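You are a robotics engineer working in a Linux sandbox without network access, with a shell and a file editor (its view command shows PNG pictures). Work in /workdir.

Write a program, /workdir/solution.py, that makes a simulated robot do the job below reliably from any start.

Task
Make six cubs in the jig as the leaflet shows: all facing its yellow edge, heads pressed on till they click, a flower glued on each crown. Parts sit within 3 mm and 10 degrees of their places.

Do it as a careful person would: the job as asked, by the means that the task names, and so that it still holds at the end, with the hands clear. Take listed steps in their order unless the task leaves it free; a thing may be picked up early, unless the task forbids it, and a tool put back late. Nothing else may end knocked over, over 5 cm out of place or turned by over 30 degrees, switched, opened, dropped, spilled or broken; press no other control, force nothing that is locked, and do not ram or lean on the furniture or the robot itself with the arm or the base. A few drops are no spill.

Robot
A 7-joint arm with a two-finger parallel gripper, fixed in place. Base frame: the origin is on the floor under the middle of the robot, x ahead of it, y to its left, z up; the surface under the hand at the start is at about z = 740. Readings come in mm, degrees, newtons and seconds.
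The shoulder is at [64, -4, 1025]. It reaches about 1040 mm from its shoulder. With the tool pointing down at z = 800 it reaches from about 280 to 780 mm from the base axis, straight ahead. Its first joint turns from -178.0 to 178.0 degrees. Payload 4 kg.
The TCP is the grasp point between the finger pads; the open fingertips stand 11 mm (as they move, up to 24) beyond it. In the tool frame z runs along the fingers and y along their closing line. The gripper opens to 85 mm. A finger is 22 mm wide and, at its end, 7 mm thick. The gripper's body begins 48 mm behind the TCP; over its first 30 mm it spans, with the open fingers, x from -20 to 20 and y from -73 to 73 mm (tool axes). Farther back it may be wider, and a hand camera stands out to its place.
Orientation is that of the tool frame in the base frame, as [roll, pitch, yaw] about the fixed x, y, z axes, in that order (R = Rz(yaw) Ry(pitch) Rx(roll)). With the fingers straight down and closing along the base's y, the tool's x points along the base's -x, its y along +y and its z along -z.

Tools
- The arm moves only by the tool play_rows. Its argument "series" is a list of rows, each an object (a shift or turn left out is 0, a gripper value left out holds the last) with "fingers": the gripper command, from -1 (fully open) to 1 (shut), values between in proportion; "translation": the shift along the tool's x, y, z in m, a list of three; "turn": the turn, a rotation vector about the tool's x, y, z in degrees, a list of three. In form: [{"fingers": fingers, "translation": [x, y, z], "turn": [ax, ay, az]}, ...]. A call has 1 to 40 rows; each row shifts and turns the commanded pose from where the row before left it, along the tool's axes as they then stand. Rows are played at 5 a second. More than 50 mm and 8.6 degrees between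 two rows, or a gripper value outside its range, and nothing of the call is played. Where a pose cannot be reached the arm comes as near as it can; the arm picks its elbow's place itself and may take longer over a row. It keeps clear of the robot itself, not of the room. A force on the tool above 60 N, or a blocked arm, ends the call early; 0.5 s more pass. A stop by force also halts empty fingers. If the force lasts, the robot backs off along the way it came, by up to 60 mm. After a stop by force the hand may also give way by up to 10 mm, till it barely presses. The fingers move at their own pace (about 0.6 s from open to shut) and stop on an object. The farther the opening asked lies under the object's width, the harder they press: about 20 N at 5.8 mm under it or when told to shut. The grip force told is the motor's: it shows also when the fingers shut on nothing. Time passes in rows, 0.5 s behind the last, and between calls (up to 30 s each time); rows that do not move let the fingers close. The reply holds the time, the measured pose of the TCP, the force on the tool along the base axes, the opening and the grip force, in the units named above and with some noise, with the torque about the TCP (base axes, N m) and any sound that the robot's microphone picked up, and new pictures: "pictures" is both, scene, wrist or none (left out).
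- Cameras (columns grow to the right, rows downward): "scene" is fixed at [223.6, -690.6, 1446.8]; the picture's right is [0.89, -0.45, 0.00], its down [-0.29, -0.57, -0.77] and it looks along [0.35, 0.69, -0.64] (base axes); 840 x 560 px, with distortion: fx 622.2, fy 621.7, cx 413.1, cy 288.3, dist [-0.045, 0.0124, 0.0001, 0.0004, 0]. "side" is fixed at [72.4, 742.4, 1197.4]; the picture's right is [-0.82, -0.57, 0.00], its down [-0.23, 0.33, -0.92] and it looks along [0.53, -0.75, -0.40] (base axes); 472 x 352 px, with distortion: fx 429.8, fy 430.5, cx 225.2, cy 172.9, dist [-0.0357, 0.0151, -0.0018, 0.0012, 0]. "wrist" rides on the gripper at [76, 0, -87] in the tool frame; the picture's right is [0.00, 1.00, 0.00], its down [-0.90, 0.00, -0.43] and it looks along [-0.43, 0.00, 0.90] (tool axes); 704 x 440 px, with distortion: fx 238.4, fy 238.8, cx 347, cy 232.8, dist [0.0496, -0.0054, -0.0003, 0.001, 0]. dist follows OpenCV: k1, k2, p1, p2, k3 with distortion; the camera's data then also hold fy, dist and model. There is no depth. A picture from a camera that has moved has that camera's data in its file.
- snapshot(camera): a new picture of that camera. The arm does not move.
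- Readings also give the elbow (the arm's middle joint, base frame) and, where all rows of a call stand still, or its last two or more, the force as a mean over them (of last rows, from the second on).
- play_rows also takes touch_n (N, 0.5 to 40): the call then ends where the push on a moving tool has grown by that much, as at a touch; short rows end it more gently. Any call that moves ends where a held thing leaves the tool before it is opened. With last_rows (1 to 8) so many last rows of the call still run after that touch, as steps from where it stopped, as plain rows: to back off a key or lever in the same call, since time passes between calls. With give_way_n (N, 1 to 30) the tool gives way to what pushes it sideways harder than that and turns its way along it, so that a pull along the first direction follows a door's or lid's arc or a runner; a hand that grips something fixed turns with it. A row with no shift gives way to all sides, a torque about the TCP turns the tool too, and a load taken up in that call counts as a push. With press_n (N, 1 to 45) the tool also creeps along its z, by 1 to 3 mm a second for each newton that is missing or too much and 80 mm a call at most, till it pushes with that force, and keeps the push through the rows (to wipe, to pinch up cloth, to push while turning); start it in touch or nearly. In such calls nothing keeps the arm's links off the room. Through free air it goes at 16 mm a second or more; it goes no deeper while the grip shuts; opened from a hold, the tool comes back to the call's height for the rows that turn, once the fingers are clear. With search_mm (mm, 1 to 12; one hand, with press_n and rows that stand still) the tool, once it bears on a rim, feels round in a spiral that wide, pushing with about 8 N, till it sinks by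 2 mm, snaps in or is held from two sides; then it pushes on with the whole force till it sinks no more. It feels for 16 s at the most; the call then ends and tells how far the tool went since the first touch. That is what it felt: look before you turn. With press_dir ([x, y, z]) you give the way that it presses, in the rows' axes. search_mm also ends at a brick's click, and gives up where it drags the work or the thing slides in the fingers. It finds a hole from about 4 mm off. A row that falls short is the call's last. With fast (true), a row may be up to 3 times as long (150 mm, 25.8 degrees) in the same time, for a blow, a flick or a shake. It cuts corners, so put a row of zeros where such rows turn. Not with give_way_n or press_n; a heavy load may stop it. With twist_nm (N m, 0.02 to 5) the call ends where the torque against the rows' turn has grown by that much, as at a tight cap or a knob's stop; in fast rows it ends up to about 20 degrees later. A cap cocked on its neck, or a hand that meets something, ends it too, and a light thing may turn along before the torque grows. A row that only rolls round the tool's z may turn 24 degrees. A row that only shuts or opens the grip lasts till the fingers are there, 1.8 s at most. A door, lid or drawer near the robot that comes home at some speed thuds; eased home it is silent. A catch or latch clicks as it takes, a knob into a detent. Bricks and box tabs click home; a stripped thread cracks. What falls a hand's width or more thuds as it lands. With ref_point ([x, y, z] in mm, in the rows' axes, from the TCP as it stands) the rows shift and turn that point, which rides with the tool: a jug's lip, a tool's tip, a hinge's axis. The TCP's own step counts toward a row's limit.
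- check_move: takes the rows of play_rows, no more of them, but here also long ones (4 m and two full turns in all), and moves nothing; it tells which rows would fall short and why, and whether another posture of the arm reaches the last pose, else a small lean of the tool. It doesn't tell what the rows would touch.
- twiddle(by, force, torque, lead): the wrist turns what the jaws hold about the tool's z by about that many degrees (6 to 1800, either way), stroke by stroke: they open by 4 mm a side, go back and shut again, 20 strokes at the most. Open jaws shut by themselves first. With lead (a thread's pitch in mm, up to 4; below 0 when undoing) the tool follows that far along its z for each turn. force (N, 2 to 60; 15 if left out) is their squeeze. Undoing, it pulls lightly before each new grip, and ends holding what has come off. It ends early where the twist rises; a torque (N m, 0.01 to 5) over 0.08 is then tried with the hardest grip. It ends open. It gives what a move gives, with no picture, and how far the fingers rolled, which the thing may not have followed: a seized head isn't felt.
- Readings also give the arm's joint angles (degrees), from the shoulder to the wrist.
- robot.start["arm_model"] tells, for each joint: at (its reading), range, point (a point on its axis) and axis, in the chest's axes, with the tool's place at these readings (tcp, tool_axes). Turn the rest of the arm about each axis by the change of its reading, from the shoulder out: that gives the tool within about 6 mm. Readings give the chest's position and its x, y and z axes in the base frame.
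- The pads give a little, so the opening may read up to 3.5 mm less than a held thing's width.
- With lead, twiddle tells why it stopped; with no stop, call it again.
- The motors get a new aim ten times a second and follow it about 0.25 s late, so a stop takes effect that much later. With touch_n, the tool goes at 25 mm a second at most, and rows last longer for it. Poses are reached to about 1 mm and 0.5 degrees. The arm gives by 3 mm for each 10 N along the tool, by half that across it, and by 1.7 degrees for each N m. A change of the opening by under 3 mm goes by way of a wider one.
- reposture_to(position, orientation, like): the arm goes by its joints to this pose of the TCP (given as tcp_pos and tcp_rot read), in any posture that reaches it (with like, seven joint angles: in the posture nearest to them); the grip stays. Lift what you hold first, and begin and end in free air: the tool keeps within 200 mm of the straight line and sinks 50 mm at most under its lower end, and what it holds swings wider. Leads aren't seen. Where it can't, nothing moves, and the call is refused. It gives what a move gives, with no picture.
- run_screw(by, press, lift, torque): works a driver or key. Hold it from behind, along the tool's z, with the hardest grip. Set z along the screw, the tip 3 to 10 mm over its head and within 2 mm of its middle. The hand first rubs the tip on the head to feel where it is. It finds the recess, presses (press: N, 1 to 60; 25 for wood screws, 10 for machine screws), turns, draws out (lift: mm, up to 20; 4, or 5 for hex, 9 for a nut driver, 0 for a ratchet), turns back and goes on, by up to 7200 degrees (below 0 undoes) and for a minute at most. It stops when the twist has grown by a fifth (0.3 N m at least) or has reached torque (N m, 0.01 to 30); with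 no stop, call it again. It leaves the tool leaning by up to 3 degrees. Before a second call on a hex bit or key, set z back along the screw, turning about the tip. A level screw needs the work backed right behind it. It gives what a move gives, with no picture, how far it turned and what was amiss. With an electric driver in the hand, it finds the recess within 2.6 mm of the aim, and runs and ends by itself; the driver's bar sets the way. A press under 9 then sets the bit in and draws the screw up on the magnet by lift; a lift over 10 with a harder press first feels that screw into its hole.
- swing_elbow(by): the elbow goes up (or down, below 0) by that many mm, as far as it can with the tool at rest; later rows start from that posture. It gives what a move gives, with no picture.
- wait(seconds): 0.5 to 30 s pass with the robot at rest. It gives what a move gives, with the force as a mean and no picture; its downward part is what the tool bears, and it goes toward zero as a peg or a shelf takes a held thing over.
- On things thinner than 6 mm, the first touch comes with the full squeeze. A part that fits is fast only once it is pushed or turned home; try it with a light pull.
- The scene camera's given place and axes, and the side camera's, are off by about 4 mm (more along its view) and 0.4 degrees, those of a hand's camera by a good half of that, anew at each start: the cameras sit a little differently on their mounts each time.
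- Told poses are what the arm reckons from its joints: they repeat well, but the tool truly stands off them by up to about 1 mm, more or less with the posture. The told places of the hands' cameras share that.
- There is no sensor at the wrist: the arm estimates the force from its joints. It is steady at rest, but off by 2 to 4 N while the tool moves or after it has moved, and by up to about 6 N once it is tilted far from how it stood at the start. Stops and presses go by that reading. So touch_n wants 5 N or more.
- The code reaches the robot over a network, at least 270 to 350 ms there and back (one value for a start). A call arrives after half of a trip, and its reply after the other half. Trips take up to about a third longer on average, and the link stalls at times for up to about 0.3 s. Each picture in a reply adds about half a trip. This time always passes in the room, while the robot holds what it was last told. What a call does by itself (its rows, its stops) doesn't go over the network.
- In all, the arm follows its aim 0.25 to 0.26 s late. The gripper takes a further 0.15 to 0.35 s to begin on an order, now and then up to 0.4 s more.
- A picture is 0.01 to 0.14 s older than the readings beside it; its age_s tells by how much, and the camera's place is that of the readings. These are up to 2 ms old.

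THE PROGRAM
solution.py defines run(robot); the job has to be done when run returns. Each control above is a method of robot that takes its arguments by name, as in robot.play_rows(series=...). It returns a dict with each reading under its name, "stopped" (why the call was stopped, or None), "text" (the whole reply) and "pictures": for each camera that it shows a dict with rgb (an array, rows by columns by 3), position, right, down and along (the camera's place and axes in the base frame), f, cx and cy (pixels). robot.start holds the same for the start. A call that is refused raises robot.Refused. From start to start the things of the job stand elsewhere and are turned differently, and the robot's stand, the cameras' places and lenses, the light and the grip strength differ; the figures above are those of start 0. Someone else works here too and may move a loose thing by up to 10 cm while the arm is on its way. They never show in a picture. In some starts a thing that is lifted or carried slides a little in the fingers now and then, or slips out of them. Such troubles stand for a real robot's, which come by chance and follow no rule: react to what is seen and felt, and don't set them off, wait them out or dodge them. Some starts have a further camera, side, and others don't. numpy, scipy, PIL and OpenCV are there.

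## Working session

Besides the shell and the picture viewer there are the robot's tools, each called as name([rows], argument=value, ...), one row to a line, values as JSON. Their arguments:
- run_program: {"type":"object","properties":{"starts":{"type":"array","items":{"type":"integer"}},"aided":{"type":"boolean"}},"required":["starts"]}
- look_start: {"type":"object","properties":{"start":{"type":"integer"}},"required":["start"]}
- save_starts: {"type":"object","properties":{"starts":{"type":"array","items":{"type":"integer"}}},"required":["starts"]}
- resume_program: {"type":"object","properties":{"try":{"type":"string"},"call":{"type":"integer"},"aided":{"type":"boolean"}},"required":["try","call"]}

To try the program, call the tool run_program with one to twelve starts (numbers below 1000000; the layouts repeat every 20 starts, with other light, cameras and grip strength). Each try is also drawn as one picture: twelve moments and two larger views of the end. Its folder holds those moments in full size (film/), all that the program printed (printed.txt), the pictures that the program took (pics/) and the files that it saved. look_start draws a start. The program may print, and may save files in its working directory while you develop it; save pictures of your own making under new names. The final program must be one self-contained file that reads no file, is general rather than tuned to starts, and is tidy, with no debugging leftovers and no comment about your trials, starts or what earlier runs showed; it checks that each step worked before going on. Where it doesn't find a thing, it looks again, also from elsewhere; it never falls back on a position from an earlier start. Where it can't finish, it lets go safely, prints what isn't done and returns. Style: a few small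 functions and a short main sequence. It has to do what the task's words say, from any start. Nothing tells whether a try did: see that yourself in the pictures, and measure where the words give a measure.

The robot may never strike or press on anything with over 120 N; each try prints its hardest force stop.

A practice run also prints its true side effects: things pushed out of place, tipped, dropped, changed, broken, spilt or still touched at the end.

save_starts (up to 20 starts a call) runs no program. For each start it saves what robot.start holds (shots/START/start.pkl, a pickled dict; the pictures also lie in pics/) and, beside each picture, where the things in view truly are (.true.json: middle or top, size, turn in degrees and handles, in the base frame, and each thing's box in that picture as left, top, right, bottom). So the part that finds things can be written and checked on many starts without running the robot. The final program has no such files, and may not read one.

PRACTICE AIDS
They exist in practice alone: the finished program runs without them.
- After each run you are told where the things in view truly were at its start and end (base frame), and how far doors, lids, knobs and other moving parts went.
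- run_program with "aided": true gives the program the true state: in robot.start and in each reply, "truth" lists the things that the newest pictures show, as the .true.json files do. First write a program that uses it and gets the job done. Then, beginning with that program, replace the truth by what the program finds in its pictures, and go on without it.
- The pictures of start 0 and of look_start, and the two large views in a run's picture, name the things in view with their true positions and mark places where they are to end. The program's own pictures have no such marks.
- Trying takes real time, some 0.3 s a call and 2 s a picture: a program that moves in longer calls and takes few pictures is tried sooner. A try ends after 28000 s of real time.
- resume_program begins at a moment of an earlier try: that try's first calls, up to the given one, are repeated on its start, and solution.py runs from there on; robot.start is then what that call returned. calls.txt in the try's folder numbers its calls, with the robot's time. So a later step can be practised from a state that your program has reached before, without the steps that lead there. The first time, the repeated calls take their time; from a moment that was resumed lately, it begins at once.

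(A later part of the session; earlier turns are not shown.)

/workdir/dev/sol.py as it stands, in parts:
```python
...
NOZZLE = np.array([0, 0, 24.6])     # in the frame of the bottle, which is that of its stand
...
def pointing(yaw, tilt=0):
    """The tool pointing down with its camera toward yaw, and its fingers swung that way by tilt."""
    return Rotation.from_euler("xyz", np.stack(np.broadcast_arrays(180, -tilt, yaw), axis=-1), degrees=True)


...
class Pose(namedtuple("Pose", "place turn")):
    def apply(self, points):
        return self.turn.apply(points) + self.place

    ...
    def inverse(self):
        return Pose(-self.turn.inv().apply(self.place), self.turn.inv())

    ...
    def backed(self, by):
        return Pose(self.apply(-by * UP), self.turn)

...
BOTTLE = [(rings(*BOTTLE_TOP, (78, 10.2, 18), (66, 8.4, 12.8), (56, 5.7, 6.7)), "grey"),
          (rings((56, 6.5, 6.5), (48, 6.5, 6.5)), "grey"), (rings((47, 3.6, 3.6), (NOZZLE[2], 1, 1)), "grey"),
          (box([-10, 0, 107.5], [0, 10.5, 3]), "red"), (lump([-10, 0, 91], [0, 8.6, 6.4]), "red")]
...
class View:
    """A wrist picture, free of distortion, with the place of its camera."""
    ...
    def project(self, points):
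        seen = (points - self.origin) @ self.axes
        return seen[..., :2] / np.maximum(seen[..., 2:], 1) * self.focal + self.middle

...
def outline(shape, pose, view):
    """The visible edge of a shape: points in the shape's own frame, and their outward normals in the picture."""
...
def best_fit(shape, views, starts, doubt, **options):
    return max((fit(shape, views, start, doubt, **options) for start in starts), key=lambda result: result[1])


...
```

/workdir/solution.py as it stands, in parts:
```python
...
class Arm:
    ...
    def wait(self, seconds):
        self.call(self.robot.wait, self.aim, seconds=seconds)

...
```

```bash
cd /workdir/dev; cat mont.py; cat > pk.py <<'EOF'
import pickle,cv2,numpy as np,glob,sys
def load(run):
    out={}
    with open(glob.glob(f'/workdir/runs/{run}/pics.pkl')[0],'rb') as f:
        while True:
            try: d=pickle.load(f)
            except EOFError: break
            for p in d['pictures'].values(): p['rgb']=cv2.imdecode(p['rgb'],1)
            out[d['n']]=d
    return out
def sheet(items,out,crop=None,scale=1,cols=3):
    ims=[]
    for lab,rgb in items:
        im=np.ascontiguousarray(rgb[:,:,::-1]).astype(np.uint8)
        if crop: im=im[crop[1]:crop[3],crop[0]:crop[2]]
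        im=cv2.resize(im,None,fx=scale,fy=scale,interpolation=cv2.INTER_CUBIC)
        cv2.putText(im,str(lab),(3,16),0,.55,(0,0,255),2); ims.append(im)
    while len(ims)%cols: ims.append(ims[0]*0)
    cv2.imwrite(out,np.vstack([np.hstack(ims[i:i+cols]) for i in range(0,len(ims),cols)]))
if __name__=='__main__':
    D=load(sys.argv[1]); ns=[int(x) for x in sys.argv[2].split(',')]
    crop=eval(sys.argv[3]) if len(sys.argv)>3 else None
    sheet([(n,D[n]['pictures']['wrist']['rgb']) for n in ns],'/workdir/dev/a.png',crop,float(sys.argv[4]) if len(sys.argv)>4 else 1,int(sys.argv[5]) if len(sys.argv)>5 else 2)
EOF
grep -n "look<dab\|look<carry<add_fl" ../runs/015_start5/dbg.txt | cut -c1-80; python pk.py 015_start5 116,173,209,158,194,157 "(247,120,447,330)" 2.4 3
```

```text
import sys,cv2,numpy as np,glob
def mont(files,out,crop=None,scale=1,cols=3):
    ims=[]
    for f in files:
        im=cv2.imread(f) if isinstance(f,str) else f
        if crop: im=im[crop[1]:crop[3],crop[0]:crop[2]]
        im=cv2.resize(im,None,fx=scale,fy=scale,interpolation=cv2.INTER_CUBIC if scale>1 else cv2.INTER_AREA)
        if isinstance(f,str): cv2.putText(im,f.split('/')[-1][:-4],(3,14),0,0.45,(0,0,255),1)
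        ims.append(im)
    H=max(i.shape[0] for i in ims);W=max(i.shape[1] for i in ims)
    ims=[cv2.copyMakeBorder(i,0,H-i.shape[0],0,W-i.shape[1],cv2.BORDER_CONSTANT) for i in ims]
    while len(ims)%cols: ims.append(ims[0]*0)
    cv2.imwrite(out,np.vstack([np.hstack(ims[i:i+cols]) for i in range(0,len(ims),cols)]))
145:101 t274 look<dab<add_flower n11 [536.6  91.2 935.3] [180.  27. 174.] F [-0.
150:105 t282 look<dab<add_flower n11 [ 748.5 -114.9  945.4] [179.  27. 167.] F [
163:116 t308 look<carry<add_flower n22 [545.9  89.3 855.3] [-180.    0.  -18.] F
224:158 t410 look<dab<add_flower n11 [598.4 156.3 937.7] [-180.   27.  179.] F [
229:162 t417 look<dab<add_flower n11 [ 749.3 -115.9  946.2] [179.  26. 167.] F [
242:173 t445 look<carry<add_flower n13 [605.5 155.2 856.7] [180.   0. -18.] F [-
271:194 t503 look<dab<add_flower n11 [598.2 156.1 937.8] [180.  27. 179.] F [-1.
276:198 t510 look<dab<add_flower n11 [ 748.9 -115.1  946.4] [179.  26. 168.] F [
289:209 t539 look<carry<add_flower n13 [606.1 155.3 855.6] [180.   0. -18.] F [-
318:230 t597 look<dab<add_flower n11 [597.6 157.3 940. ] [180.  27. 179.] F [-1.
323:234 t604 look<dab<add_flower n11 [ 748.1 -115.9  948.4] [178.  26. 167.] F [
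336:245 t633 look<carry<add_flower n13 [605.8 154.8 855. ] [180.   0. -18.] F [-
```

View /workdir/dev/a.png

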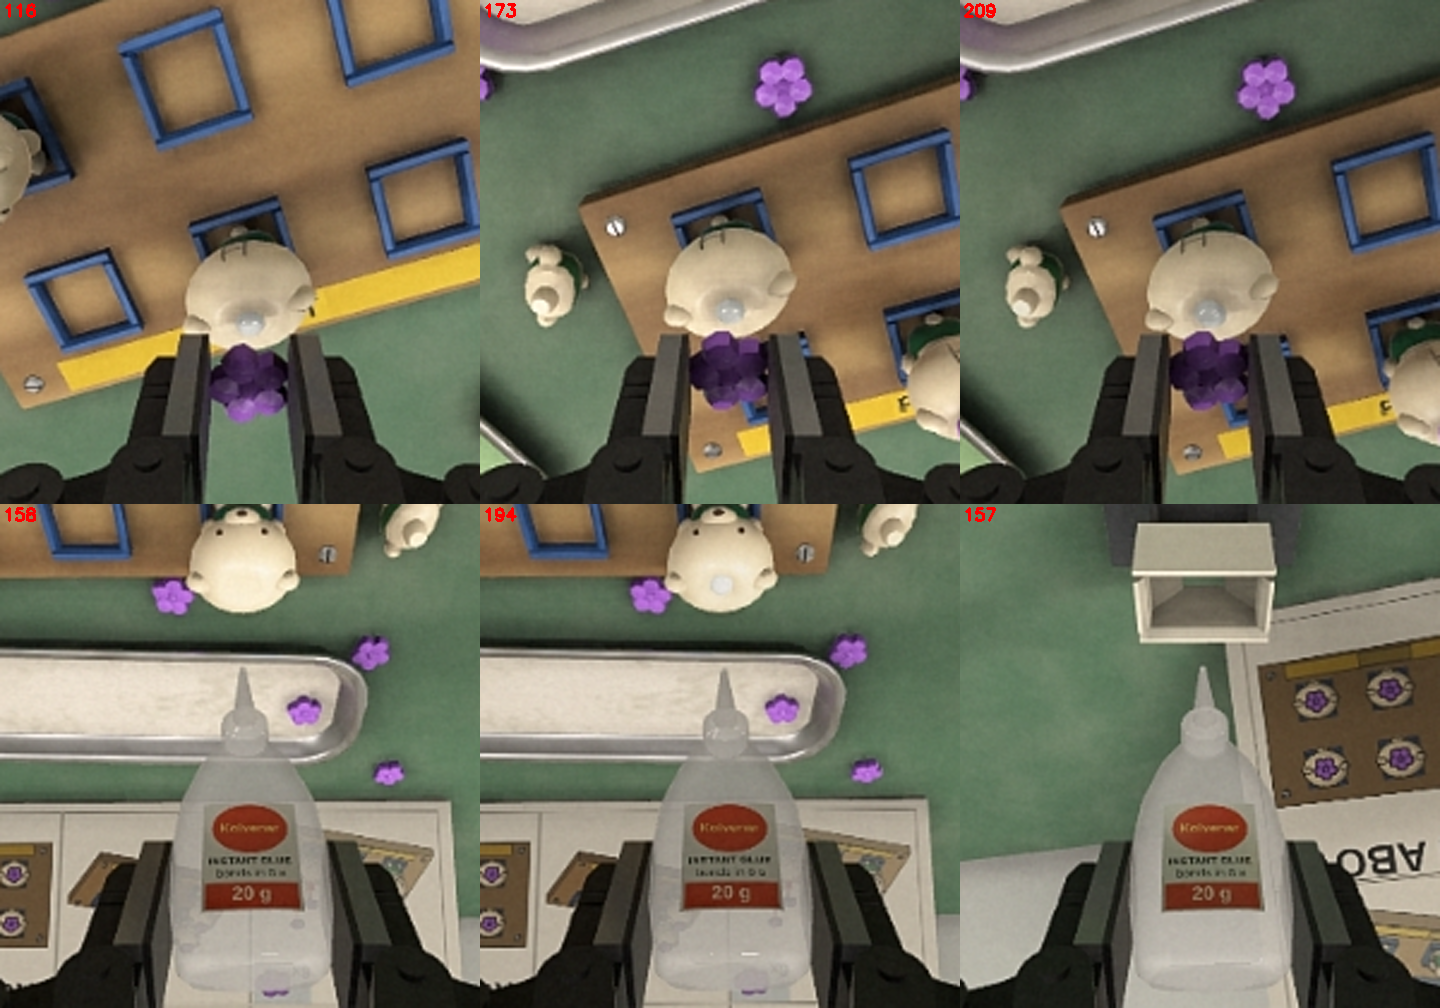

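```bash
cd /workdir/runs; for s in 2 3 4 5; do echo == $s; sed -i "s/{'stopped in row.*//" 015_start$s/dbg.txt; grep -A1 -E "feel<dab<add_flower n[12] |feel<add_flower n2|wait<add_fl|did not stick|fit check flower" 015_start$s/dbg.txt | grep -E "feel<dab|^[0-9]+ t[0-9]+ dab<add_flower n4|feel<add_flower n2|wait<|stick|check flower" | cut -c1-120 | sed 's/ q \[.*\] / /'; done; grep -n "" 015_start5/calls.txt | sed -n 160,180p | cut -c1-200
```

```text
== 2
89 t249 feel<dab<add_flower n1 [536.4 -13.6 898.8] [ 180.   27. -166.] F [0. 1. 1.] w 36.0 12.5 q [-9, 20, -1, 120, -34,
90 t251 dab<add_flower n4 [536.3 -13.6 898.6] [ 180.   27. -166.] F [0. 0. 1.] w 36.0 12.4 q [-9, 20, -1, 120, -34, 16, 
113 t311 feel<dab<add_flower n1 [532.9 -14.3 897.8] [-180.   27. -166.] F [ 1. -2.  1.] w 36.3 12.5 q [-7, 20, 1, 121, -
114 t313 dab<add_flower n4 [533.2 -14.3 898.2] [-180.   27. -166.] F [-0. -2.  0.] w 36.3 12.6 q [-7, 20, 1, 121, -37, 1
128 t344 feel<add_flower n2 [543.5 -11.1 831.2] [180.   0. -17.] F [-1.  0.  2.] w 19.5 40.5 q [-14, 39, -20, 95, 17, 47
130 t354 wait<add_flower n0 [543.6 -11.3 831. ] [180.  -0. -17.] F [0. 0. 6.] w 19.5 41.0 q [-14, 39, -20, 95, 17, 47, -
    fit check flower [543.4 -10.9 809.8] yaw 36.9 lean 0.0 share 0.68 | true [544.0, -10.0, 809.0] yaw -35 tilt 0 err [-
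146 t393 feel<dab<add_flower n1 [594.9  49.5 898.6] [-180.   27. -160.] F [ 0. -1.  1.] w 36.3 11.7 q [1, 26, 2, 110, -3
147 t395 dab<add_flower n4 [594.9  49.5 898.6] [-180.   27. -160.] F [ 1. -1.  1.] w 36.3 12.0 q [1, 26, 2, 110, -30, 20
161 t427 feel<add_flower n2 [605.6  53.8 831.9] [-180.   -0.   18.] F [-0. -0.  1.] w 19.5 40.5 q [-7, 46, -23, 81, 20, 
163 t437 wait<add_flower n0 [605.9  53.8 831.7] [-180.   -0.   18.] F [-1.  1.  6.] w 19.5 40.9 q [-7, 46, -23, 81, 20, 
    fit check flower [605.3  53.5 809.9] yaw 36.0 lean 0.0 share 0.69 | true [606.0, 54.0, 809.0] yaw -108 tilt 0 err [-
== 3
89 t257 feel<dab<add_flower n1 [536.7  35.6 895.4] [ 180.   27. -161.] F [-0. -0.  1.] w 36.4 11.1 q [14, 21, 20, 121, -
90 t258 dab<add_flower n4 [536.8  35.6 895.5] [ 180.   27. -161.] F [-2. -0.  2.] w 36.4 10.8 q [14, 21, 20, 121, -55, 2
104 t292 feel<add_flower n2 [544.5  40.2 830.5] [180.   0.  19.] F [-2. -1.  2.] w 19.6 28.7 q [-8, 40, -21, 95, 18, 48,
106 t302 wait<add_flower n0 [544.   39.3 830.1] [180.  -0.  19.] F [-0. -2.  7.] w 19.6 29.4 q [-8, 40, -21, 95, 18, 47,
    fit check flower [545.1  39.2 809.2] yaw 35.7 lean 0.0 share 0.70 | true [545.0, 40.0, 809.0] yaw -108 tilt 0 err [ 
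131 t363 feel<dab<add_flower n1 [601.   99.3 896. ] [-180.   27. -156.] F [ 1. -1.  2.] w 36.4 11.4 q [22, 28, 23, 108, 
132 t365 dab<add_flower n4 [601.1  99.5 896.5] [-180.   27. -156.] F [ 1. -1.  1.] w 36.4 11.7 q [22, 28, 23, 108, -49, 
146 t399 feel<add_flower n2 [607.  104.5 830.8] [-180.   -0.  -18.] F [-2. -2.  3.] w 19.6 29.3 q [6, 45, -7, 79, 6, 55,
148 t408 wait<add_flower n0 [606.1 104.  830.5] [-180.   -0.  -18.] F [-1. -1.  7.] w 19.6 28.8 q [6, 45, -7, 79, 6, 54,
    fit check flower [606.2 103.4 809.2] yaw -35.8 lean 0.0 share 0.64 | true [606.0, 104.0, 809.0] yaw 108 tilt 0 err [
== 4
104 t283 feel<dab<add_flower n1 [ 535.  -110.2  896. ] [ 180.   27. -176.] F [1. 0. 0.] w 36.4 12.3 q [-10, 21, 11, 119,
105 t285 dab<add_flower n4 [ 535.2 -110.3  896.4] [ 180.   27. -176.] F [1. 1. 0.] w 36.4 12.2 q [-10, 21, 11, 119, -47,
119 t316 feel<add_flower n2 [ 542.2 -109.4  830.6] [-180.    0.  -18.] F [1. 2. 1.] w 19.6 31.1 q [-23, 40, -16, 93, 14,
121 t326 wait<add_flower n0 [ 542.4 -109.2  830.3] [180.  -0. -18.] F [1. 2. 5.] w 19.6 30.6 q [-23, 40, -16, 93, 14, 48
    fit check flower [ 542.7 -108.7  809.1] yaw 37.1 lean 0.0 share 0.66 | true [544.0, -109.0, 809.0] yaw 108 tilt 0 er
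136 t364 feel<dab<add_flower n1 [597.5 -48.  898.3] [-180.   27. -169.] F [ 2. -0.  1.] w 36.4 11.9 q [-1, 26, 12, 110, 
137 t366 dab<add_flower n4 [597.4 -47.6 898.2] [-180.   27. -169.] F [ 2. -0.  1.] w 36.4 11.8 q [-1, 26, 13, 110, -42, 
151 t399 feel<add_flower n2 [605.3 -46.  830.9] [180.   0.  18.] F [2. 2. 0.] w 19.6 30.6 q [-14, 45, -17, 81, 15, 55, 1
153 t409 wait<add_flower n0 [606.  -46.  830.9] [180.   0.  18.] F [1. 2. 4.] w 19.6 30.9 q [-14, 46, -17, 81, 15, 55, 1
  SETBACK the flower did not stick
183 t492 feel<dab<add_flower n1 [602.1 -46.5 895.3] [ 180.   27. -169.] F [ 0. -1.  2.] w 35.6 11.8 q [-1, 27, 12, 109, 
184 t494 dab<add_flower n4 [602.2 -46.9 895.3] [ 180.   27. -169.] F [ 1. -1.  2.] w 35.6 11.6 q [-1, 27, 12, 109, -42, 
198 t526 feel<add_flower n2 [605.  -46.7 830.7] [-180.    0.   18.] F [1. 1. 1.] w 19.6 30.8 q [-19, 47, -26, 81, 22, 56
200 t535 wait<add_flower n0 [605.8 -46.9 830.4] [-180.   -0.   18.] F [1. 0. 5.] w 19.6 31.1 q [-19, 47, -26, 81, 22, 56
    fit check flower [605.3 -45.3 809.1] yaw 107.9 lean 0.0 share 0.73 | true [606.0, -46.0, 809.0] yaw 108 tilt 0 err [
== 5
103 t277 feel<dab<add_flower n1 [536.4  91.4 896.8] [180.  27. 174.] F [-1. -0.  2.] w 36.0 16.2 q [-7, 25, -32, 118, 62
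104 t278 dab<add_flower n4 [536.4  91.3 896.7] [180.  27. 174.] F [-0. -0.  2.] w 36.0 16.0 q [-7, 25, -32, 118, 62, 27,
118 t311 feel<add_flower n2 [546.   88.8 831.1] [-180.    0.  -18.] F [-1. -0.  2.] w 19.6 29.4 q [21, 39, 17, 94, -14, 
120 t320 wait<add_flower n0 [547.2  88.7 831.1] [-180.    0.  -18.] F [-1. -0.  5.] w 19.6 29.1 q [21, 39, 17, 94, -14, 
    fit check flower [543.   90.9 809.5] yaw -36.4 lean 0.0 share 0.66 | true [543.0, 90.0, 809.0] yaw 108 tilt 1 err [-
160 t412 feel<dab<add_flower n1 [597.8 156.4 896.8] [-180.   27.  179.] F [-1.  1.  2.] w 36.4 15.7 q [0, 33, -33, 104, 
161 t414 dab<add_flower n4 [597.7 156.5 897.1] [-180.   27.  179.] F [-1.  1.  0.] w 36.4 16.0 q [0, 33, -33, 104, 57, 3
175 t448 feel<add_flower n2 [606.1 154.7 831.1] [180.   0. -18.] F [-2.  1.  1.] w 19.6 28.7 q [7, 47, -15, 76, 13, 57, 
177 t458 wait<add_flower n0 [606.6 154.9 830.9] [180.  -0. -18.] F [-2.  1.  5.] w 19.6 28.1 q [7, 47, -15, 76, 13, 57, 
  SETBACK the flower did not stick
196 t506 feel<dab<add_flower n1 [598.2 156.1 897.9] [180.  27. 179.] F [-1. -1.  2.] w 36.4 16.3 q [-5, 35, -39, 104, 63
197 t507 dab<add_flower n4 [598.2 156.  897.5] [180.  27. 179.] F [-1.  0.  2.] w 36.4 16.4 q [-5, 35, -39, 104, 63, 36,
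211 t542 feel<add_flower n2 [606.1 154.7 831. ] [180.   0. -18.] F [-1.  0.  1.] w 19.6 28.7 q [8, 47, -14, 76, 12, 57, 
213 t551 wait<add_flower n0 [606.5 154.9 830.8] [-180.    0.  -18.] F [-1. -0.  6.] w 19.6 28.6 q [8, 47, -14, 76, 12, 5
  SETBACK the flower did not stick
232 t599 feel<dab<add_flower n1 [597.5 157.1 899. ] [180.  27. 179.] F [-2. -0.  1.] w 36.4 16.3 q [-4, 34, -39, 104, 62
233 t601 dab<add_flower n4 [597.4 157.1 899. ] [180.  27. 179.] F [-1.  0.  1.] w 36.4 17.0 q [-4, 34, -39, 104, 62, 36,
247 t636 feel<add_flower n2 [606.4 155.  829.9] [180.   0. -18.] F [-1. -1.  1.] w 19.6 28.2 q [7, 48, -15, 76, 13, 57, 
249 t646 wait<add_flower n0 [606.2 154.7 829.7] [180.  -0. -18.] F [-1. -0.  3.] w 19.6 29.1 q [7, 47, -15, 76, 13, 57, 
    fit check flower [606.6 154.6 809.5] yaw 35.5 lean 0.0 share 0.68 | true [607.0, 154.0, 809.0] yaw -180 tilt 0 err [
160:160 412.3 s play_rows
161:161 414.0 s play_rows
162:162 417.1 s play_rows
163:163 418.8 s play_rows
164:164 421.4 s play_rows
165:165 422.9 s play_rows
166:166 424.6 s play_rows
167:167 433.6 s reposture_to
168:168 435.6 s play_rows
169:169 436.9 s play_rows
170:170 439.0 s play_rows
171:171 440.5 s play_rows
172:172 442.0 s play_rows
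173:173 445.4 s play_rows
174:174 446.9 s play_rows
175:175 448.5 s play_rows
176:176 449.5 s play_rows
177:177 457.9 s wait
178:178 459.3 s play_rows
179:179 461.0 s play_rows
180:180 462.8 s play_rows
```

```bash
cd /workdir; cat > dev/x1.py <<'EOF'
import numpy as np
PRESS, HOLD = 2.5, 15
def row(z): return {"translation":[0,0,z/1000]}
def show(tag,r):
    T=[(t['name'][-4:],t['centre'],t['tilt']) for t in r.get('truth',[]) if abs(t['centre'][0]-605)<9 and abs(t['centre'][1]-154)<9]
    print(tag,r['time_s'],r['tcp_pos'],r['wrist_force'],r.get('heard',''),T)
def run(robot):
    show('s',robot.start)
    show('p',robot.play_rows(series=[row(PRESS)]))
    for k in range(int(HOLD/3)): show('w',robot.wait(seconds=3))
    show('b',robot.play_rows(series=[row(-PRESS),row(0),row(0)],pictures='wrist'))
    show('u',robot.play_rows(series=[row(-5),row(0),row(0)],pictures='wrist'))
EOF
cp dev/x1.py solution.py
```

```text
(no output)
```

resume_program(try="015_start5", call=175, aided=true)

```text
start 5: the program ran to its end; ended at 472 s after 8 calls; force stops 0; side effects: cub flower is still touched; picture: runs/016_start5/film.png
truly, at the start (base frame, mm): large cub body middle [470.0, 279.0, 755.0], turned -51.0 degrees; large flower middle [791.0, 251.0, 744.0], turned -78.0 degrees; large cub body middle [456.0, 165.0, 755.0], turned -96.0 degrees; large flower middle [650.0, 120.0, 744.0], turned 7.0 degrees; large cub body middle [752.0, 391.0, 755.0], turned -13.0 degrees; large flower middle [511.0, 218.0, 744.0], turned -55.0 degrees; large cub body middle [609.0, 224.0, 755.0], turned 152.0 degrees; large flower middle [658.0, -28.0, 744.0], turned -54.0 degrees; large cub body middle [611.0, 377.0, 759.0], turned 145.0 degrees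; large flower middle [720.0, 174.0, 748.0], turned 13.0 degrees; large cub body middle [775.0, 470.0, 755.0], turned 174.0 degrees; large flower middle [687.0, 221.0, 744.0], turned 52.0 degrees; large cub head middle [551.0, -361.0, 754.0], turned 142.0 degrees; large cub head middle [612.0, -192.0, 758.0], turned 17.0 degrees; large cub head middle [547.0, -106.0, 758.0], turned 39.0 degrees; large cub head middle [624.0, -376.0, 754.0], turned -11.0 degrees
truly, at the end (base frame, mm): large cub body middle [470.0, 279.0, 755.0], turned -51.0 degrees; large flower middle [791.0, 251.0, 744.0], turned -78.0 degrees; large cub body middle [543.0, 90.0, 769.0], turned -90.0 degrees; large flower middle [650.0, 120.0, 744.0], turned 7.0 degrees; large cub body middle [605.0, 154.0, 769.0], turned -90.0 degrees; large flower middle [543.0, 90.0, 809.0], turned -162.0 degrees; large cub body middle [609.0, 224.0, 755.0], turned 152.0 degrees; large flower middle [606.0, 155.0, 814.0], turned -90.0 degrees; large cub body middle [611.0, 377.0, 759.0], turned 145.0 degrees; large flower middle [726.0, 189.0, 748.0], turned 26.0 degrees; large cub body middle [452.0, 597.0, 750.0], turned -45.0 degrees; large flower middle [687.0, 221.0, 744.0], turned 52.0 degrees; large cub head middle [605.0, 154.0, 791.0], turned -89.0 degrees; large cub head middle [612.0, -192.0, 758.0], turned 17.0 degrees; large cub head middle [547.0, -106.0, 758.0], turned 39.0 degrees; large cub head middle [543.0, 90.0, 791.0], turned -91.0 degrees
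s 448.5 [606.2, 155.0, 831.1] [-1.6, 0.8, 1.2]  [('body', [606.0, 154.0, 769.0], 0), ('ower', [607.0, 155.0, 809.0], 0), ('head', [605.0, 154.0, 791.0], 0)]
p 449.5 [606.5, 155.1, 831.0] [-2.6, 0.2, 4.3]  [('body', [606.0, 154.0, 769.0], 0), ('ower', [607.0, 155.0, 809.0], 0), ('head', [606.0, 154.0, 791.0], 0)]
w 453.4 [606.7, 155.2, 830.9] [-1.9, 0.9, 4.7]  [('body', [606.0, 155.0, 769.0], 0), ('ower', [607.0, 155.0, 809.0], 0), ('head', [606.0, 155.0, 791.0], 0)]
w 457.2 [606.7, 155.3, 830.9] [-1.6, 0.9, 4.7]  [('body', [606.0, 155.0, 769.0], 0), ('ower', [607.0, 155.0, 809.0], 0), ('head', [606.0, 155.0, 791.0], 0)]
w 461.1 [606.8, 155.1, 830.9] [-1.6, 1.3, 4.5]  [('body', [606.0, 155.0, 769.0], 0), ('ower', [607.0, 155.0, 809.0], 0), ('head', [606.0, 155.0, 791.0], 0)]
w 465.0 [606.8, 155.0, 830.9] [-1.7, 0.8, 4.7]  [('body', [606.0, 155.0, 769.0], 0), ('ower', [607.0, 155.0, 809.0], 0), ('head', [606.0, 155.0, 791.0], 0)]
w 468.9 [606.8, 155.1, 830.9] [-1.6, 0.9, 4.5]  [('body', [606.0, 155.0, 769.0], 0), ('ower', [607.0, 155.0, 809.0], 0), ('head', [606.0, 155.0, 791.0], 0)]
b 470.3 [606.1, 154.1, 831.2] [-0.5, 0.8, 0.0]  [('body', [605.0, 154.0, 769.0], 0), ('ower', [606.0, 154.0, 809.0], 0), ('head', [605.0, 154.0, 791.0], 0)]
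u 471.9 [605.9, 154.7, 835.8] [-0.6, 0.4, -0.6]  [('body', [605.0, 154.0, 769.0], 0), ('ower', [606.0, 155.0, 814.0], 0), ('head', [605.0, 154.0, 791.0], 0)]
```

```bash
cd /workdir; sed -i 's/PRESS, HOLD = 2.5, 15/PRESS, HOLD = 6, 6/' dev/x1.py; cp dev/x1.py solution.py; grep -n "glue\|dab\|bond" -i runs/016_start5/printed.txt runs/015_start5/printed.txt | cut -c1-200 | head
```

```text
(no output)
```

resume_program(try="015_start5", call=175, aided=true)

```text
start 5: the program ran to its end; ended at 461 s after 5 calls; force stops 0; side effects: cub flower is still touched; picture: runs/017_start5/film.png
truly, at the start (base frame, mm): large cub body middle [470.0, 279.0, 755.0], turned -51.0 degrees; large flower middle [791.0, 251.0, 744.0], turned -78.0 degrees; large cub body middle [456.0, 165.0, 755.0], turned -96.0 degrees; large flower middle [650.0, 120.0, 744.0], turned 7.0 degrees; large cub body middle [752.0, 391.0, 755.0], turned -13.0 degrees; large flower middle [511.0, 218.0, 744.0], turned -55.0 degrees; large cub body middle [609.0, 224.0, 755.0], turned 152.0 degrees; large flower middle [658.0, -28.0, 744.0], turned -54.0 degrees; large cub body middle [611.0, 377.0, 759.0], turned 145.0 degrees; large flower middle [720.0, 174.0, 748.0], turned 13.0 degrees; large cub body middle [775.0, 470.0, 755.0], turned 174.0 degrees; large flower middle [687.0, 221.0, 744.0], turned 52.0 degrees; large cub head middle [551.0, -361.0, 754.0], turned 142.0 degrees; large cub head middle [612.0, -192.0, 758.0], turned 17.0 degrees; large cub head middle [547.0, -106.0, 758.0], turned 39.0 degrees; large cub head middle [624.0, -376.0, 754.0], turned -11.0 degrees
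truly, at the end (base frame, mm): large cub body middle [470.0, 279.0, 755.0], turned -51.0 degrees; large flower middle [791.0, 251.0, 744.0], turned -78.0 degrees; large cub body middle [543.0, 90.0, 769.0], turned -90.0 degrees; large flower middle [650.0, 120.0, 744.0], turned 7.0 degrees; large cub body middle [605.0, 154.0, 773.0], turned -90.0 degrees; large flower middle [543.0, 90.0, 809.0], turned -162.0 degrees; large cub body middle [609.0, 224.0, 755.0], turned 152.0 degrees; large flower middle [606.0, 154.0, 813.0], turned -90.0 degrees; large cub body middle [611.0, 377.0, 759.0], turned 145.0 degrees; large flower middle [726.0, 189.0, 748.0], turned 26.0 degrees; large cub body middle [452.0, 597.0, 750.0], turned -45.0 degrees; large flower middle [687.0, 221.0, 744.0], turned 52.0 degrees; large cub head middle [605.0, 154.0, 795.0], turned -89.0 degrees; large cub head middle [612.0, -192.0, 758.0], turned 17.0 degrees; large cub head middle [547.0, -106.0, 758.0], turned 39.0 degrees; large cub head middle [543.0, 90.0, 791.0], turned -91.0 degrees
s 448.5 [606.2, 155.0, 831.1] [-1.6, 0.8, 1.2]  [('body', [606.0, 154.0, 769.0], 0), ('ower', [607.0, 155.0, 809.0], 0), ('head', [605.0, 154.0, 791.0], 0)]
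p 449.5 [606.9, 155.0, 830.9] [-3.7, -0.2, 8.9]  [('body', [606.0, 154.0, 769.0], 1), ('ower', [607.0, 155.0, 809.0], 0), ('head', [606.0, 155.0, 791.0], 1)]
w 453.4 [607.0, 155.1, 830.9] [-3.1, 0.3, 9.2]  [('body', [606.0, 155.0, 769.0], 1), ('ower', [607.0, 155.0, 809.0], 0), ('head', [606.0, 155.0, 791.0], 1)]
w 457.2 [607.0, 155.1, 830.9] [-2.7, 0.5, 9.3]  [('body', [606.0, 155.0, 769.0], 1), ('ower', [607.0, 155.0, 809.0], 0), ('head', [606.0, 155.0, 791.0], 1)]
b 458.7 [606.3, 154.2, 831.1] [-0.3, 0.5, 0.3]  [('body', [605.0, 154.0, 769.0], 1), ('ower', [607.0, 154.0, 809.0], 0), ('head', [605.0, 154.0, 791.0], 1)]
u 460.3 [606.0, 154.2, 835.2] [-1.3, 2.0, 0.6]  [('body', [605.0, 154.0, 773.0], 1), ('ower', [606.0, 154.0, 813.0], 0), ('head', [605.0, 154.0, 795.0], 1)]
```

```bash
cd /workdir/runs/015_start4; cut -c1-200 dbg.txt | sed -n '/^163 /,/^190 /p' | grep -v "grip<let_go"; cd ../015_start2;  cut -c1-200 dbg.txt | sed -n '/^79 /,/^82 /p;/^96 /,/^105 /p'; cd /workdir/dev; python pk.py 015_start4 166,169,$(grep "look<take_bottle\|take_bottle<dab<add_flower n9" ../runs/015_start4/dbg.txt | tail -2 | cut -d' ' -f1 | paste -sd,) "(147,60,547,400)" 1.6 2
```

```text
163 t428 look<examine<find n6 [ 372.8 -149.6  910.5] [-180.  -10.  -22.] F [2. 1. 2.] w 85.1 0.0 q [-35, 10, -9, 125, 1, 34, 2]  
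    fit examine flower [ 425.3 -171.2  745.7] yaw 67.8 lean 0.0 share 0.75 | true [426.0, -172.0, 744.0] yaw 68 tilt 0 err [-0.7  0.8  1.7] -0
    choose_grip [(array([ 425.3, -171.2,  767.1]), np.float64(-22.2), 0), np.True_]
164 t431 take_bottle<dab<add_flower n10 [ 683.3 -298.  1005.4] [180. -15. -23.] F [ 1. -1.  0.] w 60.5 0.1 q [-28, 45, -7, 48, 5, 71, 0]  
165 t439 reposture<take_bottle<dab n0 [ 683.8 -297.3 1004.9] [-180.   27.  174.] F [ 2. -0.  2.] w 60.5 0.1 q [-17, 38, 25, 67, -34, 55, -137]  
166 t441 look<take_bottle<dab n7 [ 735.9 -303.3  902.9] [180.  27. 174.] F [ 3. -1.  2.] w 60.5 0.1 q [-17, 50, 23, 63, -38, 48, -135]  
    fit take_bottle glue [ 764.4 -305.9  740.2] yaw -6.2 lean 0.0 share 0.37 
167 t444 feel<take_bottle<dab n6 [ 759.2 -305.2  854.1] [180.  27. 174.] F [2. 0. 3.] w 60.5 0.1 q [-18, 56, 22, 60, -40, 45, -135]  
168 t446 grip<take_bottle<dab n1 [ 758.9 -305.7  854.5] [-180.   27.  174.] F [2. 1. 4.] w 36.0 11.3 q [-18, 56, 22, 60, -40, 45, -135]  
169 t449 take_bottle<dab<add_flower n9 [ 758.7 -305.5  944.2] [180.  27. 174.] F [ 4. -0.  2.] w 36.0 11.7 q [-17, 51, 25, 53, -37, 56, -141]  
    fit bottle_in_hand glue [ 762.7 -306.9  831.2] yaw -6.1 lean 1.3 share 0.19 
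  SETBACK the bottle is not in the fingers as it was
170 t451 grip<recover n1 [ 758.7 -305.5  944.3] [180.  27. 174.] F [ 4. -0.  2.] w 46.1 0.1 q [-17, 51, 25, 53, -37, 56, -141]  {'heard': 'thud'}
171 t452 recover n1 [ 758.7 -305.5  944.2] [180.  27. 174.] F [4. 0. 2.] w 46.1 0.1 q [-17, 51, 25, 53, -37, 56, -141]  
172 t455 straighten<find<fetch n9 [ 482.1 -194.2 1000.2] [180.  27. 174.] F [ 2. -0.  1.] w 46.1 0.0 q [-7, 9, 28, 113, -28, 37, -131]  
173 t462 reposture<straighten<find n0 [ 482.9 -194.4 1000.4] [-180.   -0.  -22.] F [ 2.  1. -1.] w 46.1 0.1 q [-33, 24, -12, 85, 5, 71, -1]  
174 t465 look<examine<find n8 [ 369.7 -148.7  910.8] [-180.  -10.  -22.] F [2. 1. 0.] w 85.1 0.1 q [-37, 10, -12, 125, 2, 34, 1]  
    fit examine flower [ 425.5 -171.3  745.7] yaw 67.2 lean 0.0 share 0.79 | true [426.0, -172.0, 744.0] yaw 68 tilt 0 err [-0.5  0.7  1.7] -1
    choose_grip [(array([ 425.5, -171.3,  767.1]), np.float64(-22.8), 0), np.True_]
175 t469 take_bottle<dab<add_flower n10 [ 682.5 -296.5 1004.6] [-180.  -15.  -23.] F [ 1. -1. -1.] w 59.9 0.0 q [-29, 45, -8, 48, 6, 72, 0]  
176 t476 reposture<take_bottle<dab n0 [ 683.1 -296.9 1005.3] [-180.   27.  174.] F [ 2. -2.  2.] w 59.9 0.1 q [-17, 38, 25, 68, -34, 55, -137]  
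177 t479 look<take_bottle<dab n7 [ 734.8 -302.9  903. ] [-180.   27.  174.] F [ 2. -0.  2.] w 59.9 0.1 q [-18, 49, 22, 64, -38, 47, -135]  
    fit take_bottle glue [ 764.3 -305.9  740.3] yaw -6.1 lean 0.0 share 0.42 
178 t482 feel<take_bottle<dab n6 [ 759.1 -305.7  853.7] [-180.   27.  174.] F [ 2. -1.  1.] w 59.9 0.1 q [-18, 56, 21, 60, -39, 44, -135]  
179 t484 grip<take_bottle<dab n1 [ 759.  -305.8  854.2] [-180.   27.  174.] F [ 2. -0.  1.] w 35.6 11.9 q [-18, 56, 21, 61, -39, 44, -135]  
180 t486 take_bottle<dab<add_flower n9 [ 758.5 -305.1  944.7] [-180.   27.  174.] F [ 2. -1.  1.] w 35.6 11.8 q [-17, 51, 25, 54, -36, 55, -141]  
    fit bottle_in_hand glue [ 761.5 -305.6  831.2] yaw -7.2 lean 1.3 share 0.23 
181 t489 look<dab<add_flower n11 [602.  -46.2 934.2] [-180.   27. -169.] F [ 2. -1.  2.] w 35.6 11.3 q [2, 23, 17, 106, -36, 29, -128]  
    fit bottle_in_hand glue [604.2 -45.2 820.5] yaw 8.1 lean 1.9 share 0.26 
182 t491 dab<add_flower n1 [602.  -47.5 904.2] [-180.   27. -169.] F [ 1. -1.  2.] w 35.6 11.9 q [0, 26, 14, 108, -40, 25, -123]  
183 t492 feel<dab<add_flower n1 [602.1 -46.5 895.3] [ 180.   27. -169.] F [ 0. -1.  2.] w 35.6 11.8 q [-1, 27, 12, 109, -42, 23, -122]  
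184 t494 dab<add_flower n4 [602.2 -46.9 895.3] [ 180.   27. -169.] F [ 1. -1.  2.] w 35.6 11.6 q [-1, 27, 12, 109, -42, 23, -122]  
185 t497 look<dab<add_flower n11 [ 758.4 -306.7  944.5] [180.  29. 176.] F [ 2. -2.  1.] w 35.6 11.9 q [-18, 50, 25, 56, -40, 54, -135]  
    fit bottle_in_hand glue [ 763.2 -305.5  830.5] yaw -7.0 lean 0.9 share 0.32 
186 t498 dab<add_flower n1 [ 758.5 -306.8  902.3] [-180.   30.  178.] F [ 2. -1.  1.] w 35.6 11.6 q [-19, 52, 22, 61, -42, 47, -129]  
187 t501 feel<dab<add_flower n5 [ 758.3 -306.2  854.4] [-180.   30.  178.] F [ 2. -2.  4.] w 35.6 11.1 q [-19, 55, 20, 63, -44, 42, -126]  
188 t502 grip<dab<add_flower n1 [ 758.2 -306.3  854.6] [-180.   30.  178.] F [ 2. -2.  3.] w 59.9 0.0 q [-19, 55, 20, 63, -44, 42, -126]  
189 t504 dab<add_flower n4 [ 672.6 -302.9 1001.3] [-180.   30.  178.] F [2. 0. 1.] w 59.9 0.1 q [-19, 36, 24, 72, -39, 53, -127]  
190 t511 reposture<add_flower n0 [ 425.  -171.3 1000. ] [180.  -0. -23.] F [0. 1. 1.] w 59.9 0.0 q [-41, 16, -20, 96, 6, 67, -3]  
79 t220 look<let_go<set_down n4 [428.4  87.4 811.8] [-180.    0.   12.] F [-0.  0.  0.] w 10.9 0.1 q [-11, 35, -34, 116, 32, 37, -32]  
80 t223 look<examine<find n8 [368.7  76.8 911. ] [180. -10.  12.] F [-0. -0.  0.] w 85.1 0.0 q [-28, 10, -48, 128, 16, 34, -19]  
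    fit examine flower [432.3  91.3 746.4] yaw 29.1 lean 0.0 share 0.74 | true [433.0, 92.0, 744.0] yaw -114 tilt 0 err [-0.7 -0.7  2.4] -1
    choose_grip [(array([432.3,  91.3, 767.8]), np.float64(11.1), 0), np.True_]
81 t227 take_bottle<dab<add_flower n13 [ 672.7 -286.3 1007.3] [180. -15. -23.] F [-0. -0.  0.] w 60.1 0.0 q [-37, 45, -28, 52, 22, 71, -9]  
82 t233 reposture<take_bottle<dab n0 [ 674.3 -287.1 1006.2] [-180.   27. -167.] F [-0. -1.  1.] w 60.1 0.0 q [-30, 39, 6, 63, -26, 60, -122]  
96 t269 reposture<add_flower n0 [ 432.6   91.7 1000.2] [180.   0.  11.] F [-1.  0. -1.] w 60.1 0.0 q [-9, 15, -28, 99, 8, 67, -11]  
97 t271 look<take<add_flower n6 [431.8  91.3 823. ] [180.   0.  11.] F [0. 0. 0.] w 30.0 0.0 q [-1, 31, -21, 115, 18, 36, -20]  
    fit take flower [432.5  91.4 744.3] yaw 29.9 lean 0.0 share 0.56 | true [433.0, 92.0, 744.0] yaw -114 tilt 0 err [-0.5 -0.6  0.3] -0
98 t273 take<add_flower n1 [432.8  91.1 797.4] [-180.    0.   12.] F [-1. -0.  0.] w 30.0 0.1 q [0, 34, -19, 116, 20, 31, -21]  
99 t275 feel<take<add_flower n4 [432.3  91.5 765.1] [-180.    0.   12.] F [-1.  0.  1.] w 30.0 0.0 q [1, 38, -17, 118, 24, 26, -25]  
100 t276 grip<take<add_flower n1 [432.7  91.7 765.5] [-180.    0.   12.] F [-1.  1. -0.] w 0.0 31.6 q [1, 38, -17, 118, 24, 26, -25]  
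  SETBACK the fingers missed the flower
101 t278 grip<recover n1 [432.6  91.7 765.5] [-180.    0.   12.] F [-1.  1. -0.] w 9.9 0.0 q [1, 38, -17, 118, 24, 26, -25]  
102 t279 recover n4 [431.7  91.3 930.5] [180.  -0.  12.] F [1. 1. 0.] w 9.9 0.1 q [-7, 20, -27, 107, 11, 54, -13]  
103 t282 look<examine<find n6 [373.6  79.1 911.6] [180. -10.  12.] F [-0.  1.  0.] w 85.1 0.2 q [-11, 8, -28, 128, 9, 34, -12]  
    fit examine flower [416.2   7.5 746.4] yaw 37.0 lean 0.0 share 0.68 | true [417.0, 7.0, 744.0] yaw -34 tilt 0 err [-0.8  0.5  2.4] -1
104 t285 look<examine<find n6 [356.2   6.6 911.7] [-180.  -10.    1.] F [-0.  0.  0.] w 85.1 0.1 q [-20, 4, -23, 132, 3, 33, -3]  
    fit examine flower [415.6   6.9 746.4] yaw 37.9 lean 0.0 share 0.81 | true [417.0, 7.0, 744.0] yaw -34 tilt 0 err [-1.4 -0.1  2.4] -0
    choose_grip [(array([415.6,   6.9, 767.8]), np.float64(-16.1), 0), np.True_]
105 t288 take_bottle<dab<add_flower n12 [ 672.7 -286.5 1005.5] [-180.  -15.  -23.] F [-0.  0.  1.] w 60.1 0.0 q [-29, 42, -9, 52, 6, 69, -1]  
```

View /workdir/dev/a.png

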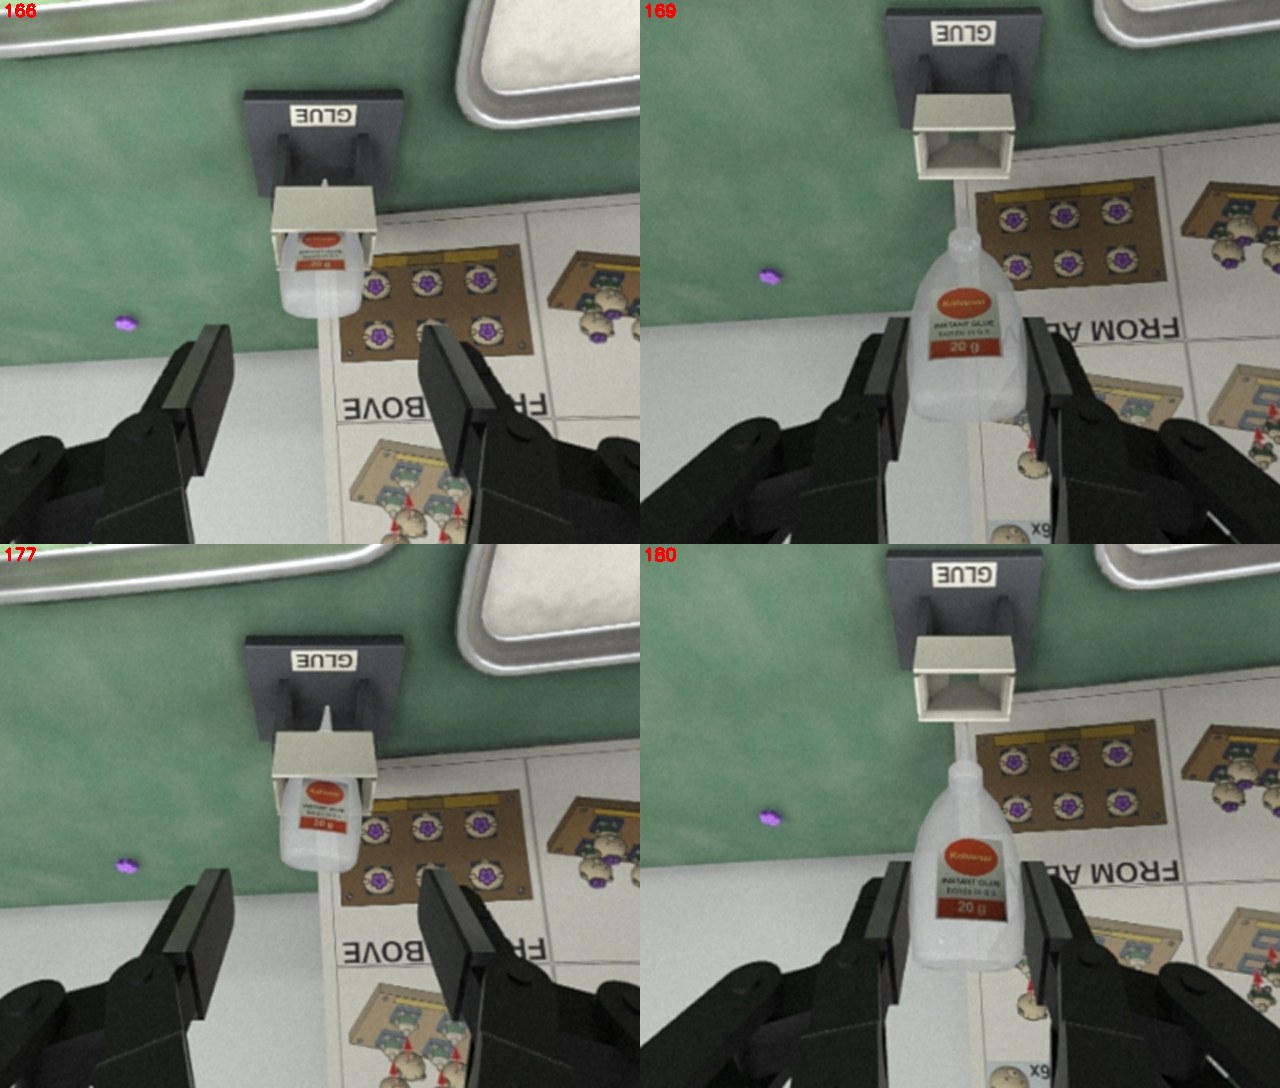

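```bash
cd /workdir/dev
cat > bt.py <<'EOF'
import sys,re; from pk import *; import sol; from sol import *
np.set_printoptions(suppress=True,precision=1,linewidth=200)
def state(run):
    t=open(f'/workdir/runs/{run}/dbg.txt').read()
    tint=eval(re.findall(r'colour_cast (.*)',t)[-1]); 
    array=np.array
    mount,jig=eval(re.findall(r'calibrate (.*)',t)[-1])
    return tint,mount,jig,t
def tcp(d): return Pose(np.array(d['tcp_pos']),Rotation.from_euler('xyz',d['tcp_rot'],degrees=True))
def overlay(shape,pose,v,label='',size=300):
    allp=np.vstack([p for p,_ in shape]); c=pose.apply(allp.mean(0)); rad=np.linalg.norm(allp-allp.mean(0),axis=1).max()+9
    u=v.project(c); k=size/2/(rad*v.focal[0]/np.linalg.norm(c-v.origin)); M=np.array([[k,0,size/2-k*u[0]],[0,k,size/2-k*u[1]]])
    im=cv2.warpAffine(v.rgb[:,:,::-1].astype(np.uint8),M,(size,size),flags=cv2.INTER_CUBIC)
    for p in v.project(pose.apply(outline(shape,pose,v)[0]))[::2]: cv2.circle(im,tuple(int(x) for x in np.clip((M@[*p,1])*8,-9999,9999)),5,(0,0,255),-1,cv2.LINE_AA,3)
    cv2.putText(im,label,(2,12),0,.42,(255,0,0)); return im
def grid(ims,out,cols):
    ims=list(ims)
    while len(ims)%cols: ims.append(ims[0]*0)
    cv2.imwrite(out,np.vstack([np.hstack(ims[i:i+cols]) for i in range(0,len(ims),cols)]))
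if __name__=='__main__':
    shape=[(p-[0,0,103],c) for p,c in BOTTLE]; noz=NOZZLE-[0,0,103]; ims=[]
    nominal=Pose(np.zeros(3),pointing(180,-27)).backed(12).inverse()
    for run in ('015_start2','015_start3','015_start4','015_start5'):
        tint,mount,jig,t=state(run); D=load(run)
        for n,d in D.items():
            if d['where'][:1]==['take_bottle'] or d['where'][:2]==['look','dab']:
                v=View(d,tint,mount); T=tcp(d)
                starts=[T*nominal*Pose(np.array([a*0.4,0,0]),Rotation.from_rotvec([0,a,0],degrees=True)) for a in (-10,-5,0,5,10)]
                pose,share=best_fit(shape,[v],starts,[3,2,1.5,4,5,6],reaches=(6,4,3,2,1.5,1.5))
                h=(T*nominal).inverse()*pose
                print(run[-1],n,d['where'][0][:4],round(share,2),h.place,h.turn.as_rotvec(degrees=True),'noz',h.apply(noz)-noz)
                if run[-1] in '45': ims.append(overlay(shape,pose,v,f'{run[-1]} {n} {share:.2f}',260))
    grid(ims[:21],'a.png',7)
EOF
python bt.py
```

```text
2 86 take 0.43 [ 2.7  0.1 -2.2] [ 0.3  0.9 -0.8] noz [ 1.5  0.4 -2.2]
2 87 look 0.43 [ 0.7  0.5 -1.1] [ 0.2 -0.2 -1. ] noz [ 0.9  0.7 -1.1]
2 91 look 0.41 [ 2.2  0.1 -1.9] [ 0.2  0.6 -0.6] noz [ 1.4  0.4 -1.9]
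2 110 take 0.45 [ 0.8  0.  -1.7] [ 0.2 -2.5  0.6] noz [ 4.3  0.3 -1.6]
2 111 look 0.45 [ 0.9  0.3 -1.4] [ 0.2 -2.7  0.7] noz [ 4.6  0.6 -1.3]
2 115 look 0.46 [ 0.5 -0.2 -1.6] [ 0.2 -2.9  0.6] noz [ 4.4  0.1 -1.5]
2 143 take 0.46 [-0.5  0.2 -1.1] [ 0.4 -3.4 -0. ] noz [ 4.2  0.7 -0.9]
2 144 look 0.4 [ 0.6 -0.1 -1.7] [ 0.4 -2.7  0.2] noz [ 4.4  0.4 -1.6]
2 148 look 0.48 [-0.3  0.1 -1.3] [ 0.4 -3.2  0.6] noz [ 4.1  0.6 -1.2]
3 86 take 0.46 [ 1.1 -1.  -0.7] [1.8 0.3 0.1] noz [ 0.7  1.4 -0.7]
3 87 look 0.45 [ 0.8 -1.  -0.3] [ 1.8  0.1 -0.1] noz [ 0.7  1.4 -0.2]
3 91 look 0.45 [ 1.7 -1.1 -0.8] [1.8 0.4 0.2] noz [ 1.1  1.3 -0.8]
3 128 take 0.45 [-1.3 -1.  -0.9] [ 1.8 -1.8 -1.5] noz [ 1.2  1.4 -0.8]
3 129 look 0.4 [-0.9 -0.9 -1. ] [ 1.9 -1.3 -1.6] noz [ 1.   1.6 -0.9]
3 133 look 0.46 [-0.8 -1.2 -0.8] [ 1.9 -1.6 -1.6] noz [ 1.4  1.4 -0.7]
4 101 take 0.37 [ 2.4  0.7 -1.6] [-0.8  1.5  0.3] noz [ 0.3 -0.4 -1.6]
4 102 look 0.41 [ 2.1  1.  -1.3] [-0.7  0.7  0.3] noz [ 1.2 -0.  -1.3]
4 106 look 0.36 [ 2.4  0.8 -1.7] [-0.9  1.4  0.5] noz [ 0.4 -0.5 -1.7]
4 133 take 0.4 [ 0.2  0.4 -1.8] [ 0.1 -1.5  1.2] noz [ 2.2  0.6 -1.8]
4 134 look 0.39 [-1.2  0.6 -1.1] [ 0.1 -2.7  1.5] noz [ 2.4  0.8 -1. ]
4 138 look 0.43 [ 0.7  0.5 -2.6] [ 0.  -0.9  1.2] noz [ 1.9  0.6 -2.6]
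4 169 take 0.41 [-2.2  0.4 -2.8] [-0.6 -7.1  3.5] noz [ 7.5 -0.2 -2.2]
4 180 take 0.36 [ 2.1  0.7 -1.6] [-0.2  4.4 -8.6] noz [-3.9  0.8 -1.4]
4 181 look 0.36 [ 0.3  1.  -0.3] [-0.4  2.8 -9.4] noz [-3.6  0.7 -0.2]
4 185 look 0.37 [ 2.   0.7 -1.5] [ 0.   4.4 -8. ] noz [-4.   1.2 -1.3]
5 100 take 0.47 [ 0.6  0.8 -0.5] [-1.  -0.1  1.5] noz [ 0.8 -0.6 -0.5]
5 101 look 0.49 [ 2.   0.6 -1.4] [-0.7  0.4  0.1] noz [ 1.4 -0.3 -1.4]
5 105 look 0.45 [ 0.3  0.7 -0.5] [-0.9 -0.2  1.3] noz [ 0.6 -0.5 -0.5]
5 157 take 0.49 [-0.8  0.6 -1.1] [-1.3 -1.7  0.6] noz [ 1.5 -1.2 -1. ]
5 158 look 0.46 [ 0.3  0.5 -1.7] [-1.1 -1.3 -0.7] noz [ 2.1 -1.  -1.7]
5 162 look 0.48 [-0.9  0.8 -0.8] [-1.4 -2.   0.6] noz [ 1.8 -1.2 -0.7]
5 193 take 0.46 [-1.4  0.6 -0.3] [-0.9 -2.4  0.2] noz [ 1.9 -0.6 -0.2]
5 194 look 0.47 [-2.6  0.2 -0. ] [-0.6 -3.3 -1.1] noz [ 1.9 -0.6  0.1]
5 198 look 0.45 [-1.4  0.5 -0.8] [-0.7 -2.3 -0.1] noz [ 1.8 -0.5 -0.8]
5 229 take 0.48 [-2.3  0.6 -1.6] [-2.1 -4.   0.5] noz [ 3.2 -2.3 -1.4]
5 230 look 0.47 [-1.2  0.9 -1.9] [-2.  -3.7 -0.1] noz [ 3.8 -1.8 -1.7]
5 234 look 0.46 [-2.3  1.1 -1.7] [-2.  -4.   0.2] noz [ 3.1 -1.7 -1.5]
```

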